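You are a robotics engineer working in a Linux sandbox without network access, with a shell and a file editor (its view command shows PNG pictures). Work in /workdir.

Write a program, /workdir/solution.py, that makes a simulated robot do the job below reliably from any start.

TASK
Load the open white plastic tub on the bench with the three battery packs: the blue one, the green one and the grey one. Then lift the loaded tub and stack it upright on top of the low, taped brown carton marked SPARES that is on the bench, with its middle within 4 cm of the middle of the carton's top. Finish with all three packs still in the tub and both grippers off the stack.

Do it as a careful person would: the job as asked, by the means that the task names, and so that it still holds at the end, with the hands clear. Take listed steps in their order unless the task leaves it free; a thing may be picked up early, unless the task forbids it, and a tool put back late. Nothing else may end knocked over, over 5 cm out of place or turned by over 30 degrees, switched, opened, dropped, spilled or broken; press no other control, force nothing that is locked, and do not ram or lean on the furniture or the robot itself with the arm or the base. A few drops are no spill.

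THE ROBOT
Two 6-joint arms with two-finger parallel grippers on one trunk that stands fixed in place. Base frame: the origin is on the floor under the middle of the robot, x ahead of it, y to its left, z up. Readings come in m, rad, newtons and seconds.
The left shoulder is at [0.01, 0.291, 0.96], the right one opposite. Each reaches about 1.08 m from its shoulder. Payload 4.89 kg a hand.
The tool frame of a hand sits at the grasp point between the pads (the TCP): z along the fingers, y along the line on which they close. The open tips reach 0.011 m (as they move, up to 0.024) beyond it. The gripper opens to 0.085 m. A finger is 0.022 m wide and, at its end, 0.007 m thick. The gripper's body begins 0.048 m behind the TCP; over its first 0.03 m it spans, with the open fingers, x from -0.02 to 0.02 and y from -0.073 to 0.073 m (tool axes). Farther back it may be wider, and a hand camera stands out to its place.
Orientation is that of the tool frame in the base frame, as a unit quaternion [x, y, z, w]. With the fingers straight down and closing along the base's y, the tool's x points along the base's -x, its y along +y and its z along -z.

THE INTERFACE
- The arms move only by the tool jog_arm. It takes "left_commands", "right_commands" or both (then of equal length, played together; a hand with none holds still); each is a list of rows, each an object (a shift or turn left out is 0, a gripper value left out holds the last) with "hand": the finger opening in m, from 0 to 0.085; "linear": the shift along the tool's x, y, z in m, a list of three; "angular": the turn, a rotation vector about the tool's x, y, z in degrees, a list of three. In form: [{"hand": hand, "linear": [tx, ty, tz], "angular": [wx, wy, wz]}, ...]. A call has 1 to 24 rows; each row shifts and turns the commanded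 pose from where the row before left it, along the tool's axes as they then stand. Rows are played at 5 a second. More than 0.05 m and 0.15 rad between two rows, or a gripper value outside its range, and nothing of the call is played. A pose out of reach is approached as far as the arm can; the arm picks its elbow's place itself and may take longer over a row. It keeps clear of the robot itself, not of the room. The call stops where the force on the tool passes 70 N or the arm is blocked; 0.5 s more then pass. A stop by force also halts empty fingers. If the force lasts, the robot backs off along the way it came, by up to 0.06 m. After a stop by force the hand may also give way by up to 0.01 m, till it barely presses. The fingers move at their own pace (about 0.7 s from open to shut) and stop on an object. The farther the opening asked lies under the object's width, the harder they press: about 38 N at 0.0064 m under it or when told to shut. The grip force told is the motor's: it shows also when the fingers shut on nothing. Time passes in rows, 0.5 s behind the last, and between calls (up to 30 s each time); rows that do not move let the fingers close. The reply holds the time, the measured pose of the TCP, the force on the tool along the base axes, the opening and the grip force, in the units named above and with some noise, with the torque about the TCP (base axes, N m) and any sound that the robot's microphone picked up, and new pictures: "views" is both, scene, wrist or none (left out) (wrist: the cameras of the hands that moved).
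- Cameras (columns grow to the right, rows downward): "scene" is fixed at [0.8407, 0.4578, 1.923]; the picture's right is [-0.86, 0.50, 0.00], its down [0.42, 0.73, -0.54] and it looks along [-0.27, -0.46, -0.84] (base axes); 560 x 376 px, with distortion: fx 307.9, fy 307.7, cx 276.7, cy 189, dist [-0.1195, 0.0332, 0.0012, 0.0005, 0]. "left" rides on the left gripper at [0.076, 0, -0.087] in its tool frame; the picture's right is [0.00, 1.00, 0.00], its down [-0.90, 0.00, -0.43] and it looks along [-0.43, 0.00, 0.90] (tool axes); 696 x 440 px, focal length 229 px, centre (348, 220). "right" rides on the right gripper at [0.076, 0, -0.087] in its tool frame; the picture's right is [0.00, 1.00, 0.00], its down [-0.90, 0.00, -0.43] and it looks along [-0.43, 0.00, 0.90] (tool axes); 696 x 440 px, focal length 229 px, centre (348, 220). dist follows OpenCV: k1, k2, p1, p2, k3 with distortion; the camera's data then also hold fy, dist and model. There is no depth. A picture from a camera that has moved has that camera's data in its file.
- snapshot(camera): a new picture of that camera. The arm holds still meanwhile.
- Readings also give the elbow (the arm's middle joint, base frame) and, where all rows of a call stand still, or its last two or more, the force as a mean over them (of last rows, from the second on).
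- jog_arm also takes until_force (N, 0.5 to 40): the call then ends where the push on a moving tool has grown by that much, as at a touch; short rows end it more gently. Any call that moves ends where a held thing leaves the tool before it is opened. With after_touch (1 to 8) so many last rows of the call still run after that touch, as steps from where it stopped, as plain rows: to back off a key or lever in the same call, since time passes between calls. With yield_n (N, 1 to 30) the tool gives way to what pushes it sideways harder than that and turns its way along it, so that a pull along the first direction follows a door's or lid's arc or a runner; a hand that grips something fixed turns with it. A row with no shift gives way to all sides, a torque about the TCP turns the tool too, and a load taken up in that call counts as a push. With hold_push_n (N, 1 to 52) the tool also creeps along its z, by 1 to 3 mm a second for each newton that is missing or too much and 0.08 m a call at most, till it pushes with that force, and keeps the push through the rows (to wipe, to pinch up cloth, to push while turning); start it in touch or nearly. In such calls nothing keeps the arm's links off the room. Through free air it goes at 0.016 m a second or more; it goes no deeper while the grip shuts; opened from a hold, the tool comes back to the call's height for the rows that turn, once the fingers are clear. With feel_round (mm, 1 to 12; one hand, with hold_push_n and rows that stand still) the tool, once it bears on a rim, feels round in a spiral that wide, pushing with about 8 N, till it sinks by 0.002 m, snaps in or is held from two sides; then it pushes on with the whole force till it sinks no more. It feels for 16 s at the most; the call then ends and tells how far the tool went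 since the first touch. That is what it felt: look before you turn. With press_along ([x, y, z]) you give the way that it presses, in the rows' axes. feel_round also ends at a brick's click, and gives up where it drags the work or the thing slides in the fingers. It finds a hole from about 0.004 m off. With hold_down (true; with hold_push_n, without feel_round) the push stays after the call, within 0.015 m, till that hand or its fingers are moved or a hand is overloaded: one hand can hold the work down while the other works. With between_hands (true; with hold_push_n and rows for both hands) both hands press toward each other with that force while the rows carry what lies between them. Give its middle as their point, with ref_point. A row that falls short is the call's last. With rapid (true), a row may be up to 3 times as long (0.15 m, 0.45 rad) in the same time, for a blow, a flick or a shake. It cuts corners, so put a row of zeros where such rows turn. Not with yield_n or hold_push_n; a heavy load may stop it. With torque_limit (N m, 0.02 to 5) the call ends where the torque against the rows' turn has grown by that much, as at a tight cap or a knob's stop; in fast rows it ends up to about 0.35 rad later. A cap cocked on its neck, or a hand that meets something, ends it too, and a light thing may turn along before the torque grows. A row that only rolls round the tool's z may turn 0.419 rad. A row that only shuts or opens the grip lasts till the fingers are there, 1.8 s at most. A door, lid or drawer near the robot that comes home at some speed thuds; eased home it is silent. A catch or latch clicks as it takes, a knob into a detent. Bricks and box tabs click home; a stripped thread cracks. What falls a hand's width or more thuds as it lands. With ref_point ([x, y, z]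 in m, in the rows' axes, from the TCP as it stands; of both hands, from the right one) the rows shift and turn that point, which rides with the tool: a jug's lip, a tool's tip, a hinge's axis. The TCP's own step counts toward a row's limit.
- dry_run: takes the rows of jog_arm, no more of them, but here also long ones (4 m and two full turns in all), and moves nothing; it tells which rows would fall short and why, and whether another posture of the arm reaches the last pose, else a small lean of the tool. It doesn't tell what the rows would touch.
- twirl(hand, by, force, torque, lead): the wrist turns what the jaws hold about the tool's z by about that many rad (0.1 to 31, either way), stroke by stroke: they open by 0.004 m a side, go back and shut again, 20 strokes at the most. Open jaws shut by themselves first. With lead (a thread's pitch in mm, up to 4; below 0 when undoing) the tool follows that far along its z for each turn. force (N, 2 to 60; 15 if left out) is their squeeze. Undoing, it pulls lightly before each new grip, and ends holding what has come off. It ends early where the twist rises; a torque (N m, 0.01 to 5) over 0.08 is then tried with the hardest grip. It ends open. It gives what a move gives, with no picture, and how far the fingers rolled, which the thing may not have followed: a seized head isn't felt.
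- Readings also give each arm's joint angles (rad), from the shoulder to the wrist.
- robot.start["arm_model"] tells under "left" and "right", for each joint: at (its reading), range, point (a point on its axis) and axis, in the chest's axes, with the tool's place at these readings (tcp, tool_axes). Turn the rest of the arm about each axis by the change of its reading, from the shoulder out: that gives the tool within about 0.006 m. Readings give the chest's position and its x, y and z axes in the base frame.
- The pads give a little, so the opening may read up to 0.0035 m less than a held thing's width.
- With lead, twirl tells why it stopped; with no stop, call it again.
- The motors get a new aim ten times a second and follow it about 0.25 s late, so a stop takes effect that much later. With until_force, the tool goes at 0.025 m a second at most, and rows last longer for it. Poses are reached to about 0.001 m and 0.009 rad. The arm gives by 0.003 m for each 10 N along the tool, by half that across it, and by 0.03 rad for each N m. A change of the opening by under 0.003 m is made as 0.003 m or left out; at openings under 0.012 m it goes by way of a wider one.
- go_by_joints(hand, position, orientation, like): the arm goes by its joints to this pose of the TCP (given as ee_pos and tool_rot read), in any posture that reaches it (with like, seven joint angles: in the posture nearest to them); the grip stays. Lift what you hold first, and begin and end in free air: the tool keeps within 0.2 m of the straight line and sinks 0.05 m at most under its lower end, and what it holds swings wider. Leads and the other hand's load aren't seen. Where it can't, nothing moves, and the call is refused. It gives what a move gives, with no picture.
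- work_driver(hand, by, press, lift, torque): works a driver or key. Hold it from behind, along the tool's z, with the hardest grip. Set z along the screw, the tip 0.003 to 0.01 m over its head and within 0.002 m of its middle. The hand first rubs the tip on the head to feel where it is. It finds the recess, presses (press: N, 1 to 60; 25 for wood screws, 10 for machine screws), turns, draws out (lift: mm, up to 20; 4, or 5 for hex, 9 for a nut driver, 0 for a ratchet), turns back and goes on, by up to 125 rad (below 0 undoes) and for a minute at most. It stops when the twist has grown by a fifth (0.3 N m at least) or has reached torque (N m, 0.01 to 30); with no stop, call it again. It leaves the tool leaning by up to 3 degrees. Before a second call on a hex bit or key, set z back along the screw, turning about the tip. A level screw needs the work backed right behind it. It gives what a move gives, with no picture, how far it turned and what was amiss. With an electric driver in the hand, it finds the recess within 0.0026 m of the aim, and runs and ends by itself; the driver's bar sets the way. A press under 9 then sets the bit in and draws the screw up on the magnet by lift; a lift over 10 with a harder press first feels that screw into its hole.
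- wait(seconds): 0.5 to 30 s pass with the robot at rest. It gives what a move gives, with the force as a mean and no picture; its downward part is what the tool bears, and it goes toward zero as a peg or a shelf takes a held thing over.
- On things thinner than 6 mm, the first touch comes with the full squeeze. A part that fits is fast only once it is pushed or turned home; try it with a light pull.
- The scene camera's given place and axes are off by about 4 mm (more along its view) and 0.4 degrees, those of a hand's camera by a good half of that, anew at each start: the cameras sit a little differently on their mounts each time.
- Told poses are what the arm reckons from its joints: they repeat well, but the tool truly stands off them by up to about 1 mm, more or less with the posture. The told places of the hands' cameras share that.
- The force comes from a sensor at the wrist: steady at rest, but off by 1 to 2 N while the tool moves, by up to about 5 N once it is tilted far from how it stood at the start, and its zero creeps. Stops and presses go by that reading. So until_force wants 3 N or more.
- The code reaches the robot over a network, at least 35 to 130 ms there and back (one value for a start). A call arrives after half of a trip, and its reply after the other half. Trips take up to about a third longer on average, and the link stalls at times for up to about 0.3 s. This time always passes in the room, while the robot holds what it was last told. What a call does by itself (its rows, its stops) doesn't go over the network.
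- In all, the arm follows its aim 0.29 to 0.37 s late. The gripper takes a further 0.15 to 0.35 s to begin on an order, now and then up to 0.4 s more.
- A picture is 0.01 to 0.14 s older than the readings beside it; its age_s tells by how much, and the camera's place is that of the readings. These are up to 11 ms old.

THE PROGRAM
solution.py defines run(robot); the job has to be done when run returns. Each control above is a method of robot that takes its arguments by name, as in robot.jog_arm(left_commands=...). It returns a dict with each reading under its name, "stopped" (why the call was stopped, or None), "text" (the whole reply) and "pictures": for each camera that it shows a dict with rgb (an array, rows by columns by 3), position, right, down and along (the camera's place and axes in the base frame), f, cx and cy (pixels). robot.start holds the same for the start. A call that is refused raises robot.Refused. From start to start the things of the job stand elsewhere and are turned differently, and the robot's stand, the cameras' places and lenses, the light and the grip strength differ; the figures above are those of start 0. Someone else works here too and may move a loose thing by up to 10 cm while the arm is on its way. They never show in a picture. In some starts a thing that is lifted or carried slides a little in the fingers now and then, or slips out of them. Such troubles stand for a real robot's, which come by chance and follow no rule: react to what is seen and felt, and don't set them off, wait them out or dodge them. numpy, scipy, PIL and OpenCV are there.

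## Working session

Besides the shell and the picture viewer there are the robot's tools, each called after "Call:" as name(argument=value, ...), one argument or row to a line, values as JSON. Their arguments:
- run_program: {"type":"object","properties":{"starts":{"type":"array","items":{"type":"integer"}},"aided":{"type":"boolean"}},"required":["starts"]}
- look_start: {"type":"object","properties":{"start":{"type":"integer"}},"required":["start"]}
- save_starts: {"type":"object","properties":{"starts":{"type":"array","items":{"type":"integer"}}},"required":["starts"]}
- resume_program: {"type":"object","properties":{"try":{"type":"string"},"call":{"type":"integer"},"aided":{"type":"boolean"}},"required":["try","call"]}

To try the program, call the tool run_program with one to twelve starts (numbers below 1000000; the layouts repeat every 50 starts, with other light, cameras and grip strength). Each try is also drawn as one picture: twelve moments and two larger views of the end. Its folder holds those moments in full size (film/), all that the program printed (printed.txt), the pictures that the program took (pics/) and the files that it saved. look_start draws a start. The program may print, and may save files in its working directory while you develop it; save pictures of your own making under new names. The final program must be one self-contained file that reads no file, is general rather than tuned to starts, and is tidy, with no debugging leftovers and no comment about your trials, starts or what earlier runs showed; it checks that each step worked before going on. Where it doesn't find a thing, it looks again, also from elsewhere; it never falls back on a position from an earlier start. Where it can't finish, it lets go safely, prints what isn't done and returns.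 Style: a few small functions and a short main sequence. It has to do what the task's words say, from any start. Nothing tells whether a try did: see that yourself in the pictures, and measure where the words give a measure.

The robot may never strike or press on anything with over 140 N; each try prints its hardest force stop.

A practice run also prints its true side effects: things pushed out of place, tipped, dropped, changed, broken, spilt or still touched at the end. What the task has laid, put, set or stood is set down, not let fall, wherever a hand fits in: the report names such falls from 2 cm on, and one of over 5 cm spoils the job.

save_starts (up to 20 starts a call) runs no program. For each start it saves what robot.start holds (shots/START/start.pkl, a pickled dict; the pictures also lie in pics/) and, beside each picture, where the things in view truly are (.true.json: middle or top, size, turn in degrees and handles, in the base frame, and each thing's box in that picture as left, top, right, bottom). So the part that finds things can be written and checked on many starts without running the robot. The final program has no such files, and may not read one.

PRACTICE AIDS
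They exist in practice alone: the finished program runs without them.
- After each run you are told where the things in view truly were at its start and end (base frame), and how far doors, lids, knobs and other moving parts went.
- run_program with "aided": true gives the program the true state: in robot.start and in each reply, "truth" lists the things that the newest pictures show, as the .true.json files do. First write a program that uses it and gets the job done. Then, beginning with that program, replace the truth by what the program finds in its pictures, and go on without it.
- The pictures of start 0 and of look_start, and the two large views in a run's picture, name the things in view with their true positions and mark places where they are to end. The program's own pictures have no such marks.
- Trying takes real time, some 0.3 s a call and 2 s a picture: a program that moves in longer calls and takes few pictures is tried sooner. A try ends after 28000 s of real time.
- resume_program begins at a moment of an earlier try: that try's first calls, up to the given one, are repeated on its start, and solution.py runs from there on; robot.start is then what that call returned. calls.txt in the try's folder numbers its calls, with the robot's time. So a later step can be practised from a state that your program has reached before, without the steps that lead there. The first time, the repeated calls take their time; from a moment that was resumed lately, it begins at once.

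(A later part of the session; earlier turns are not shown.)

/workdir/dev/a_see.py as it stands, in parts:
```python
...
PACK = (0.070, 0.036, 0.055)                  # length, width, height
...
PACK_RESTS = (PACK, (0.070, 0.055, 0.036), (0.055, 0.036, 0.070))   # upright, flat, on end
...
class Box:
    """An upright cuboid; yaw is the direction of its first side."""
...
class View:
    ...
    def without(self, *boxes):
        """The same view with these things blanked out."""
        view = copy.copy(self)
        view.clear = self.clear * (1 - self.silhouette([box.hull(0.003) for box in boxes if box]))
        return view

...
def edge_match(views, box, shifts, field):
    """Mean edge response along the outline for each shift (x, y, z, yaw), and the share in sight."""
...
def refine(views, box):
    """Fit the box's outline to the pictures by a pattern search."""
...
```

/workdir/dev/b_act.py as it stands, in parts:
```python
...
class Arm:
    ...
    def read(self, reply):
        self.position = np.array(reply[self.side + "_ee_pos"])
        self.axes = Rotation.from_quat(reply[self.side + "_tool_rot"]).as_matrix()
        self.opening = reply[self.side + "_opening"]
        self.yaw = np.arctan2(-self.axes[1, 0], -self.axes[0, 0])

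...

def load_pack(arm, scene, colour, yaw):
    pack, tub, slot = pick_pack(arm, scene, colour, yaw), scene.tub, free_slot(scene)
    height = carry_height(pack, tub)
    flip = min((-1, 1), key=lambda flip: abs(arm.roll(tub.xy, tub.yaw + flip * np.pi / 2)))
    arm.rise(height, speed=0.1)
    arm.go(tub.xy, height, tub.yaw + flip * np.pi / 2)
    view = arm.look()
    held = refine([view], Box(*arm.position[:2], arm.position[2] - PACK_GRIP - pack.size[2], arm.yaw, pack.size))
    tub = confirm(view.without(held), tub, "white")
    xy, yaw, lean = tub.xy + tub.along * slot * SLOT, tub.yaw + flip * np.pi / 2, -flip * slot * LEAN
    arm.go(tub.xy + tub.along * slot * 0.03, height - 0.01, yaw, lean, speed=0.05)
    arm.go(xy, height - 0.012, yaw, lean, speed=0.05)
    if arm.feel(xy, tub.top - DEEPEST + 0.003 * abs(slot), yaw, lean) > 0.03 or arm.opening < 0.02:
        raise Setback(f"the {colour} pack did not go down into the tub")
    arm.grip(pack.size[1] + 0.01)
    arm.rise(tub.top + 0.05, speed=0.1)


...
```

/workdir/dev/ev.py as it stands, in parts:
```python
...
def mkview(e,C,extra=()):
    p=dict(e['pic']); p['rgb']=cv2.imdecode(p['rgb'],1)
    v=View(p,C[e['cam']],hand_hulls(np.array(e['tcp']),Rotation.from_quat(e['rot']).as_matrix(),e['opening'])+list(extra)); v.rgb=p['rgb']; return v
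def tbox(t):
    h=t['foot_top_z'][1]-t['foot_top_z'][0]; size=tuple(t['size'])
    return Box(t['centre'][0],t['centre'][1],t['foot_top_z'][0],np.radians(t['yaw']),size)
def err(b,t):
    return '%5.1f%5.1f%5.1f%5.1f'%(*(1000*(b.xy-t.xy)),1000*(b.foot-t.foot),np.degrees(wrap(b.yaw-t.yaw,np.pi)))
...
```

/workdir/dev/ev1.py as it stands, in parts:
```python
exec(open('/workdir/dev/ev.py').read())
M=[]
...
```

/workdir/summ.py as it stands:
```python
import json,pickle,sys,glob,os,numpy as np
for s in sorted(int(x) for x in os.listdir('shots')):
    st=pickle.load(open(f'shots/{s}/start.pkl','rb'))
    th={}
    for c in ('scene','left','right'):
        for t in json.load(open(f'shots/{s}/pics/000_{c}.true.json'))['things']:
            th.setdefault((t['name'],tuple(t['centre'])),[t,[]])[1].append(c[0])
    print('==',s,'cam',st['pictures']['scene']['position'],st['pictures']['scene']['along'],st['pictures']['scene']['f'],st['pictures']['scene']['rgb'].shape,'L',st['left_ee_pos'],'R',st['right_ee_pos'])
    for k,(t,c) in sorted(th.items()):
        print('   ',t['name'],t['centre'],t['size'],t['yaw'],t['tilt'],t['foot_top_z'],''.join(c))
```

```bash
cd /workdir && python3 summ.py | head -90; grep -n "jog_arm" runs/007_start1/calls.txt | sed -n 60,75p | cut -c1-220
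```

```text
== 0 cam [0.8407 0.4578 1.923 ] [-0.2699 -0.464  -0.8437] 307.9 (376, 560, 3) L [0.3519, 0.1635, 1.3186] R [0.3743, -0.1032, 1.2911]
    battery pack [0.624, 0.136, 0.927] [0.07, 0.036, 0.055] -63.0 0 [0.9, 0.955] slr
    battery pack [0.679, 0.282, 0.927] [0.07, 0.036, 0.055] -77.0 0 [0.9, 0.955] slr
    battery pack [0.829, 0.288, 0.927] [0.07, 0.036, 0.055] 130.0 0 [0.9, 0.955] slr
    cardboard box [0.688, -0.365, 0.955] [0.2, 0.21, 0.11] -83.0 0 [0.9, 1.01] slr
    storage tub [0.748, 0.042, 1.0] [0.235, 0.09, 0.2] 95.0 0 [0.9, 1.1] slr
== 1 cam [0.8049 0.7365 2.1045] [-0.1869 -0.62   -0.762 ] 437.1 (376, 560, 3) L [0.3654, 0.132, 1.2912] R [0.3399, -0.1875, 1.3122]
    battery pack [0.634, 0.059, 0.927] [0.07, 0.036, 0.055] -116.0 0 [0.9, 0.955] slr
    battery pack [0.668, 0.231, 0.927] [0.07, 0.036, 0.055] -88.0 0 [0.9, 0.955] slr
    battery pack [0.777, 0.185, 0.927] [0.07, 0.036, 0.055] 66.0 0 [0.9, 0.955] slr
    cardboard box [0.69, -0.444, 0.955] [0.2, 0.21, 0.11] -97.0 0 [0.9, 1.01] slr
    storage tub [0.656, -0.182, 1.0] [0.235, 0.09, 0.2] 81.0 0 [0.9, 1.1] slr
== 2 cam [ 1.0797 -0.5936  1.8216] [-0.4766  0.4549 -0.7523] 345.4 (376, 560, 3) L [0.3559, 0.1546, 1.2908] R [0.3754, -0.0985, 1.2916]
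    battery pack [0.607, 0.306, 0.927] [0.07, 0.036, 0.055] 179.0 0 [0.9, 0.955] slr
    battery pack [0.672, 0.2, 0.927] [0.07, 0.036, 0.055] 61.0 0 [0.9, 0.955] slr
    battery pack [0.777, 0.324, 0.927] [0.07, 0.036, 0.055] -4.0 0 [0.9, 0.955] slr
    cardboard box [0.636, -0.399, 0.955] [0.2, 0.21, 0.11] 81.0 0 [0.9, 1.01] slr
    storage tub [0.685, 0.001, 1.0] [0.235, 0.09, 0.2] -64.0 0 [0.9, 1.1] slr
== 3 cam [1.4502 0.1771 2.1343] [-0.626  -0.1844 -0.7577] 454.8 (376, 560, 3) L [0.3486, 0.171, 1.2906] R [0.3467, -0.1739, 1.2907]
    battery pack [0.688, 0.232, 0.927] [0.07, 0.036, 0.055] 51.0 0 [0.9, 0.955] slr
    battery pack [0.731, 0.336, 0.927] [0.07, 0.036, 0.055] -17.0 0 [0.9, 0.955] slr
    battery pack [0.775, 0.193, 0.927] [0.07, 0.036, 0.055] -117.0 0 [0.9, 0.955] slr
    cardboard box [0.72, -0.37, 0.955] [0.2, 0.21, 0.11] -90.0 0 [0.9, 1.01] slr
    storage tub [0.71, -0.108, 1.0] [0.235, 0.09, 0.2] -140.0 0 [0.9, 1.1] slr
== 4 cam [ 1.312  -0.6718  2.1253] [-0.525   0.3777 -0.7627] 454.8 (376, 560, 3) L [0.364, 0.1351, 1.2917] R [0.3521, -0.1634, 1.2907]
    battery pack [0.636, 0.348, 0.927] [0.07, 0.036, 0.055] -157.0 0 [0.9, 0.955] slr
    battery pack [0.663, 0.12, 0.927] [0.07, 0.036, 0.055] -121.0 0 [0.9, 0.955] slr
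    battery pack [0.733, 0.24, 0.927] [0.07, 0.036, 0.055] -151.0 0 [0.9, 0.955] slr
    cardboard box [0.65, -0.452, 0.955] [0.2, 0.21, 0.11] 174.0 0 [0.9, 1.01] slr
    storage tub [0.658, -0.059, 1.0] [0.235, 0.09, 0.2] 115.0 0 [0.9, 1.1] slr
== 5 cam [ 1.3487 -0.4902  2.1543] [-0.5196  0.312  -0.7954] 454.8 (376, 560, 3) L [0.3708, 0.1153, 1.2911] R [0.3527, -0.163, 1.2911]
    battery pack [0.652, 0.246, 0.927] [0.07, 0.036, 0.055] -8.0 0 [0.9, 0.955] slr
    battery pack [0.727, 0.324, 0.927] [0.07, 0.036, 0.055] -153.0 0 [0.9, 0.955] slr
    battery pack [0.768, 0.192, 0.927] [0.07, 0.036, 0.055] -152.0 0 [0.9, 0.955] slr
    cardboard box [0.709, -0.348, 0.955] [0.2, 0.21, 0.11] -104.0 0 [0.9, 1.01] slr
    storage tub [0.722, -0.135, 1.0] [0.235, 0.09, 0.2] 172.0 0 [0.9, 1.1] slr
== 6 cam [ 1.2182 -0.4737  1.7534] [-0.661   0.3366 -0.6706] 379.9 (376, 560, 3) L [0.3816, 0.0706, 1.3456] R [0.3769, -0.2883, 1.2909]
    battery pack [0.543, 0.058, 0.927] [0.07, 0.036, 0.055] -81.0 0 [0.9, 0.955] slr
    battery pack [0.579, 0.299, 0.927] [0.07, 0.036, 0.055] -63.0 0 [0.9, 0.955] slr
    battery pack [0.662, 0.135, 0.927] [0.07, 0.036, 0.055] 59.0 0 [0.9, 0.955] slr
    cardboard box [0.614, -0.453, 0.955] [0.2, 0.21, 0.11] 86.0 0 [0.9, 1.01] slr
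    storage tub [0.603, -0.244, 1.0] [0.235, 0.09, 0.2] 175.0 0 [0.9, 1.1] slr
== 7 cam [0.9068 0.3922 1.8883] [-0.3399 -0.4602 -0.8201] 317.8 (376, 560, 3) L [0.3668, 0.1263, 1.2907] R [0.3714, -0.1115, 1.291]
    battery pack [0.579, 0.214, 0.927] [0.07, 0.036, 0.055] 85.0 0 [0.9, 0.955] slr
    battery pack [0.668, 0.209, 0.927] [0.07, 0.036, 0.055] 5.0 0 [0.9, 0.955] slr
    battery pack [0.75, 0.272, 0.927] [0.07, 0.036, 0.055] 172.0 0 [0.9, 0.955] slr
    cardboard box [0.646, -0.396, 0.955] [0.2, 0.21, 0.11] -85.0 0 [0.9, 1.01] slr
    storage tub [0.62, -0.07, 1.0] [0.235, 0.09, 0.2] -93.0 0 [0.9, 1.1] slr
== 8 cam [1.2164 0.0782 1.9379] [-0.5844 -0.1017 -0.805 ] 392.9 (376, 560, 3) L [0.3598, 0.1452, 1.3508] R [0.3612, -0.1421, 1.33]
    battery pack [0.635, 0.386, 0.927] [0.07, 0.036, 0.055] -78.0 0 [0.9, 0.955] slr
    battery pack [0.812, 0.288, 0.927] [0.07, 0.036, 0.055] 59.0 0 [0.9, 0.955] slr
    battery pack [0.818, 0.374, 0.927] [0.07, 0.036, 0.055] 27.0 0 [0.9, 0.955] slr
    cardboard box [0.673, -0.406, 0.955] [0.2, 0.21, 0.11] 179.0 0 [0.9, 1.01] slr
    storage tub [0.715, -0.085, 1.0] [0.235, 0.09, 0.2] 10.0 0 [0.9, 1.1] slr
== 9 cam [ 0.8203 -0.5504  1.9399] [-0.2735  0.4328 -0.859 ] 295.6 (376, 560, 3) L [0.3378, 0.1919, 1.3443] R [0.372, -0.1092, 1.3136]
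    battery pack [0.622, 0.225, 0.927] [0.07, 0.036, 0.055] -29.0 0 [0.9, 0.955] slr
    battery pack [0.642, 0.33, 0.927] [0.07, 0.036, 0.055] -144.0 0 [0.9, 0.955] slr
    battery pack [0.784, 0.302, 0.927] [0.07, 0.036, 0.055] 169.0 0 [0.9, 0.955] slr
    cardboard box [0.644, -0.352, 0.955] [0.2, 0.21, 0.11] 167.0 0 [0.9, 1.01] slr
    storage tub [0.639, -0.029, 1.0] [0.235, 0.09, 0.2] -49.0 0 [0.9, 1.1] slr
== 10 cam [0.7415 0.6047 1.8067] [-0.2465 -0.6151 -0.7489] 342.6 (376, 560, 3) L [0.3467, 0.1741, 1.2907] R [0.3602, -0.1441, 1.2905]
    battery pack [0.609, 0.314, 0.927] [0.07, 0.036, 0.055] 152.0 0 [0.9, 0.955] slr
    battery pack [0.614, 0.158, 0.927] [0.07, 0.036, 0.055] -138.0 0 [0.9, 0.955] slr
    battery pack [0.714, 0.165, 0.927] [0.07, 0.036, 0.055] 9.0 0 [0.9, 0.955] slr
    cardboard box [0.646, -0.311, 0.955] [0.2, 0.21, 0.11] 97.0 0 [0.9, 1.01] slr
    storage tub [0.656, -0.045, 1.0] [0.235, 0.09, 0.2] -98.0 0 [0.9, 1.1] slr
== 11 cam [ 1.0994 -0.2866  1.937 ] [-0.4874  0.2086 -0.8479] 373.0 (376, 560, 3) L [0.372, 0.1101, 1.2907] R [0.3511, -0.1645, 1.2904]
    battery pack [0.684, 0.081, 0.927] [0.07, 0.036, 0.055] -44.0 0 [0.9, 0.955] slr
    battery pack [0.708, 0.279, 0.927] [0.07, 0.036, 0.055] 88.0 0 [0.9, 0.955] slr
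    battery pack [0.769, 0.121, 0.927] [0.07, 0.036, 0.055] -95.0 0 [0.9, 0.955] slr
    cardboard box [0.684, -0.385, 0.955] [0.2, 0.21, 0.11] -85.0 0 [0.9, 1.01] slr
    storage tub [0.707, -0.091, 1.0] [0.235, 0.09, 0.2] 180.0 0 [0.9, 1.1] slr
== 12 cam [0.8074 0.5222 1.8295] [-0.2607 -0.5803 -0.7715] 314.2 (376, 560, 3) L [0.3598, 0.1456, 1.3533] R [0.3607, -0.1432, 1.323]
    battery pack [0.678, 0.243, 0.927] [0.07, 0.036, 0.055] 31.0 0 [0.9, 0.955] slr
    battery pack [0.737, 0.095, 0.927] [0.07, 0.036, 0.055] 145.0 0 [0.9, 0.955] slr
    battery pack [0.833, 0.24, 0.927] [0.07, 0.036, 0.055] 178.0 0 [0.9, 0.955] slr
    cardboard box [0.702, -0.441, 0.955] [0.2, 0.21, 0.11] 17.0 0 [0.9, 1.01] slr
    storage tub [0.683, -0.087, 1.0] [0.235, 0.09, 0.2] -104.0 0 [0.9, 1.1] slr
== 13 cam [ 0.9773 -0.3515  1.9232] [-0.3945  0.3347 -0.8558] 337.4 (376, 560, 3) L [0.3568, 0.1528, 1.3295] R [0.3651, -0.1318, 1.2907]
    battery pack [0.571, 0.058, 0.927] [0.07, 0.036, 0.055] -79.0 0 [0.9, 0.955] slr
    battery pack [0.732, 0.22, 0.927] [0.07, 0.036, 0.055] 169.0 0 [0.9, 0.955] slr
    battery pack [0.749, 0.347, 0.927] [0.07, 0.036, 0.055] 153.0 0 [0.9, 0.955] slr
    cardboard box [0.643, -0.274, 0.955] [0.2, 0.21, 0.11] -7.0 0 [0.9, 1.01] slr
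    storage tub [0.673, -0.051, 1.0] [0.235, 0.09, 0.2] -5.0 0 [0.9, 1.1] slr
== 14 cam [0.744  0.6676 2.1993] [-0.1752 -0.541  -0.8225] 431.2 (376, 560, 3) L [0.3736, 0.1043, 1.2914] R [0.3431, -0.1827, 1.2913]
    battery pack [0.599, 0.273, 0.927] [0.07, 0.036, 0.055] 54.0 0 [0.9, 0.955] slr
    battery pack [0.653, 0.058, 0.927] [0.07, 0.036, 0.055] 82.0 0 [0.9, 0.955] slr
    battery pack [0.701, 0.259, 0.927] [0.07, 0.036, 0.055] -12.0 0 [0.9, 0.955] slr
    cardboard box [0.642, -0.418, 0.955] [0.2, 0.21, 0.11] -95.0 0 [0.9, 1.01] slr
    storage tub [0.667, -0.149, 1.0] [0.235, 0.09, 0.2] 92.0 0 [0.9, 1.1] slr
78:78 183.0 s jog_arm
79:79 184.1 s jog_arm
80:80 186.4 s jog_arm
82:82 188.9 s jog_arm
84:84 190.1 s jog_arm
85:85 193.5 s jog_arm
86:86 207.7 s jog_arm
87:87 212.2 s jog_arm
89:89 214.8 s jog_arm
90:90 218.4 s jog_arm
91:91 221.9 s jog_arm
92:92 225.4 s jog_arm
94:94 232.4 s jog_arm
96:96 233.9 s jog_arm
97:97 236.1 s jog_arm
98:98 238.4 s jog_arm
```

```bash
cd /workdir && cat > dev/dump.py <<'EOF'
import sys,pickle
exec(open('/workdir/dev/ev.py').read())
# usage: dump.py out cols scale run:idx ...
out,cols,scale=sys.argv[1],int(sys.argv[2]),float(sys.argv[3]); ims=[]; cache={}
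for a in sys.argv[4:]:
    r,i=a.split(':'); D=cache.setdefault(r,pickle.load(open(f'/workdir/runs/{r}/log.pkl','rb'))); e=D['log'][int(i)]
    im=cv2.resize(cv2.imdecode(e['pic']['rgb'],1),None,fx=scale,fy=scale,interpolation=cv2.INTER_AREA if scale<1 else cv2.INTER_CUBIC)
    cv2.putText(im,a,(4,14),0,0.45,(255,0,0),1); ims.append(im)
while len(ims)%cols: ims.append(np.zeros_like(ims[0]))
cv2.imwrite(out,np.vstack([np.hstack(ims[i:i+cols]) for i in range(0,len(ims),cols)])[...,::-1])
EOF
python3 dev/dump.py /tmp/m.png 2 1 007_start19:65 007_start19:57 007_start19:62 007_start19:70; python3 -c "
import pickle;s=pickle.load(open('shots/0/start.pkl','rb'));print(s['arm_model']['left']['point'],s['arm_model']['left']['range'])"
```

```text
[[0.06, 0.42, 0.0], [0.0103, 0.2913, 0.0], [0.0103, 0.2913, 0.0], [-0.0191, 0.443, 0.417], [0.3041, 0.3182, 0.6005], [0.2584, 0.1998, 0.6005], [0.3518, 0.1637, 0.5006]] [[-2.96706, 2.96706], [-1.65806, 1.95477], [0.0, 0.0], [0.03491, 2.86234], [-1.15192, 4.76475], [-2.96706, 2.96706], [-3.05433, 3.05433]]
```

View /tmp/m.png

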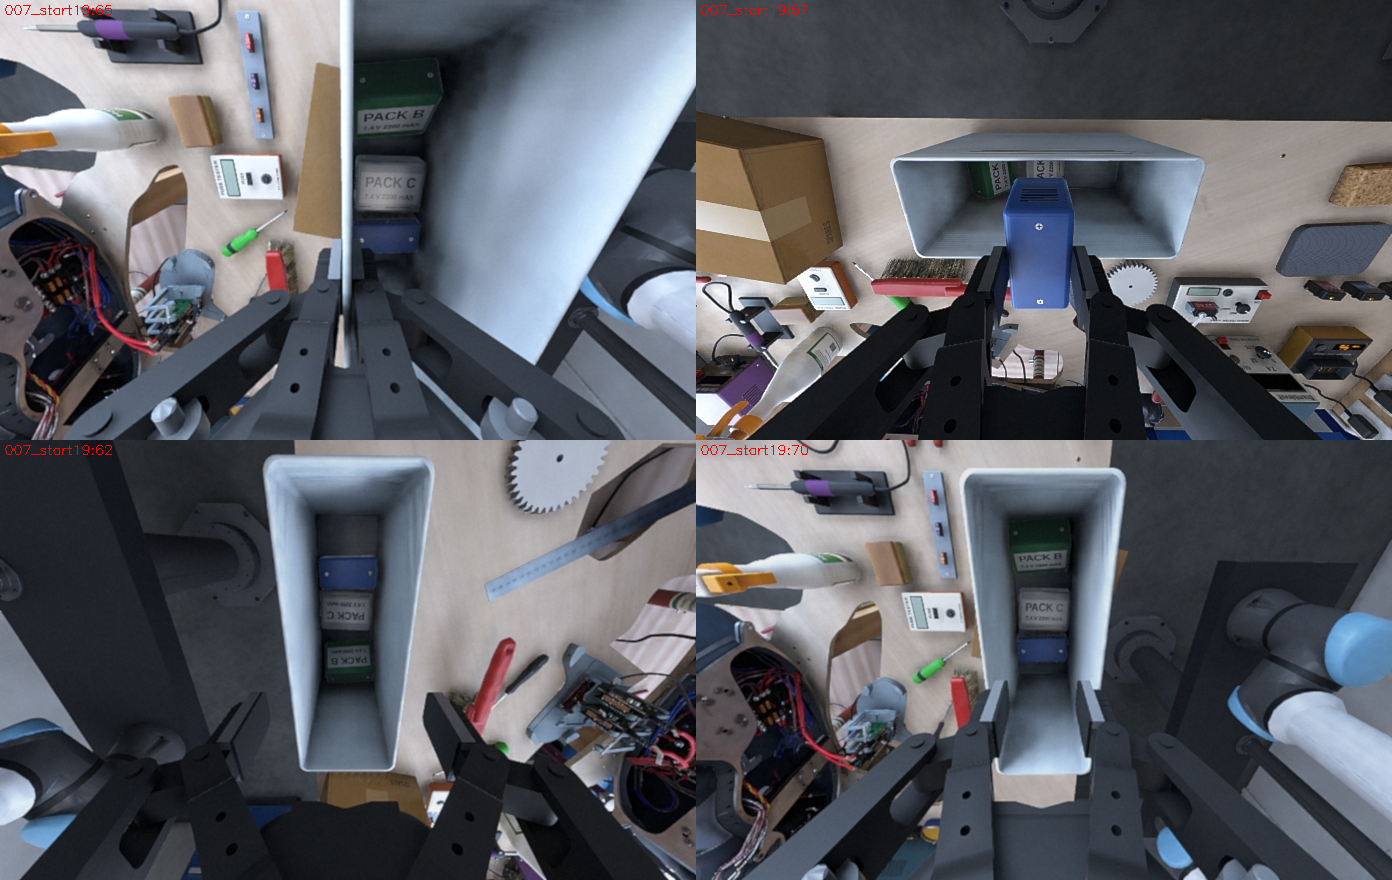

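```bash
cd /workdir && grep -n "find_things grey\|look_into [bg]" runs/007_start19/dev.txt | cut -c1-120 | awk 'NR<=14 || NR>=26'; cat > dev/ev2.py <<'EOF'
exec(open('/workdir/dev/ev.py').read())
for r in ('007_start1','007_start19'):
    D=pickle.load(open(f'/workdir/runs/{r}/log.pkl','rb'))
    for i,e in enumerate(D['log']):
        if e['tag']!='load_pack': continue
        v=mkview(e,{e['cam']:e['cast']}); A=Rotation.from_quat(e['rot']).as_matrix(); yaw=np.arctan2(-A[1,0],-A[0,0])
        t=max([t for t in e['truth'] if t['name']=='battery pack'],key=lambda t:t['centre'][2]); size=PACK if t['tilt']<45 else PACK_RESTS[1]
        T=Box(*t['centre'][:2],t['centre'][2]-size[2]/2,np.radians(t['yaw']),size)
        b0=Box(*e['tcp'][:2],e['tcp'][2]-0.005-size[2],yaw,size); b=refine([v],b0)
        tub=tbox([t for t in e['truth'] if t['name']=='storage tub'][0]); bt=refine([v.without(b)],tub)
        print(r,i,'guess',err(b0,T),' fit',err(b,T),'%.2f'%edge_match([v],b,np.zeros((1,4)),'edges')[0][0],' tub',err(bt,tub))
EOF
python3 dev/ev2.py
```

```text
12:       find find_things grey 0.63 other 0.39 (0.5710 0.3387 f0.8989 y-30.9 h0.055)
17:       find find_things grey 0.62 other 0.42 (0.5723 0.3412 f0.9019 y-29.3 h0.055)
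19:       find look_into blue 0.00 other 0.00 (0.5358 0.1165 f0.9090 y2.9 h0.055)
20:       find look_into green 0.00 other 0.00 (0.5358 0.1165 f0.9090 y2.9 h0.055)
21:       find look_into grey 0.07 other 0.06 (0.5373 0.0665 f0.9068 y89.0 h0.055)
37:       find find_things grey 0.63 other 0.40 (0.5715 0.3370 f0.9004 y-31.7 h0.055)
42:       find find_things grey 0.63 other 0.38 (0.5723 0.3387 f0.9019 y-29.3 h0.055)
44:       find look_into blue 0.00 other 0.00 (0.5348 -0.0515 f0.9120 y3.7 h0.055)
45:       find look_into green 0.00 other 0.00 (0.5348 -0.0515 f0.9120 y3.7 h0.055)
46:       find look_into grey 0.14 other 0.03 (0.5400 -0.0192 f0.9101 y-86.1 h0.055)
61:       find find_things grey 0.85 other 0.40 (0.5675 0.2907 f0.9030 y-58.4 h0.036)
63:       find look_into blue 0.00 other 0.00 (0.5378 -0.0492 f0.8884 y0.0 h0.055)
64:       find look_into green 0.00 other 0.00 (0.5378 -0.0492 f0.8884 y0.0 h0.055)
65:       find look_into grey 0.16 other 0.11 (0.5403 -0.0185 f0.9195 y-86.9 h0.055)
165:       find look_into grey 0.78 other 0.03 (0.5608 -0.0220 f0.9011 y-1.1 h0.036)
192:       find look_into blue 0.82 other 0.52 (0.6058 -0.4435 f1.0107 y2.0 h0.055)
193:       find look_into green 0.91 other 0.42 (0.6095 -0.5850 f1.0160 y4.1 h0.055)
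194:       find look_into grey 0.74 other 0.17 (0.6035 -0.4928 f1.0122 y-1.6 h0.036)
007_start1 7 guess  -0.5 -0.2 -0.2  0.2  fit   3.2  1.0 -5.1 -0.2 0.97  tub   0.5  1.5 -1.5  0.2
007_start1 23 guess  -1.8  0.3 -0.2  0.4  fit   1.4 -0.7  0.9  0.8 0.91  tub  -0.5 -1.8  2.3  0.7
007_start1 35 guess  -0.5  0.2  0.4  0.8  fit   1.5 -0.1  0.4  0.8 0.81  tub  -0.5 -1.5  2.6  0.5
007_start19 29 guess   0.3  1.4 -0.2  0.2  fit   0.6 -1.1  2.1  0.6 0.88  tub  -0.2 -1.8  2.6  0.6
007_start19 37 guess  -1.8  0.9  5.3 -0.3  fit   0.2 -1.6  1.2  0.1 0.87  tub  -0.2 -1.5  2.6  0.7
007_start19 57 guess  -1.4  0.9 12.5  0.6  fit  -2.1 -3.1 13.6 -1.1 0.58  tub   0.5 -1.7  2.2 -0.4
```

```bash
cd /workdir && sed -n 7,17p runs/007_start19/dev.txt | cut -c1-120; python3 dev/dump.py /tmp/m.png 2 0.8 007_start19:0 007_start19:1 007_start19:2 007_start19:3
```

```text
       find find_things white 0.39 other 0.16 (0.5393 0.0363 f0.9000 y-89.4 h0.200)
       find find_things white 0.00 other -0.00 (0.7145 -0.1042 f1.0100 y77.7 h0.200)
       find find_things brown 0.83 other 0.52 (0.6038 -0.4890 f0.8936 y-12.1 h0.110)
       find find_things blue 0.92 other 0.45 (0.6125 0.1767 f0.8985 y87.7 h0.055)
       find find_things green 0.86 other 0.34 (0.7443 0.2707 f0.8966 y89.8 h0.055)
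       find find_things grey 0.63 other 0.39 (0.5710 0.3387 f0.8989 y-30.9 h0.055)
       find find_things white 0.60 other 0.16 (0.5328 0.0400 f0.9041 y-89.2 h0.200)
       find find_things brown 0.84 other 0.38 (0.6035 -0.4885 f0.8933 y-12.3 h0.110)
       find find_things blue 0.84 other 0.33 (0.6130 0.1797 f0.8966 y87.7 h0.055)
       find find_things green 0.82 other 0.25 (0.7445 0.2722 f0.8959 y-89.4 h0.055)
       find find_things grey 0.62 other 0.42 (0.5723 0.3412 f0.9019 y-29.3 h0.055)
```

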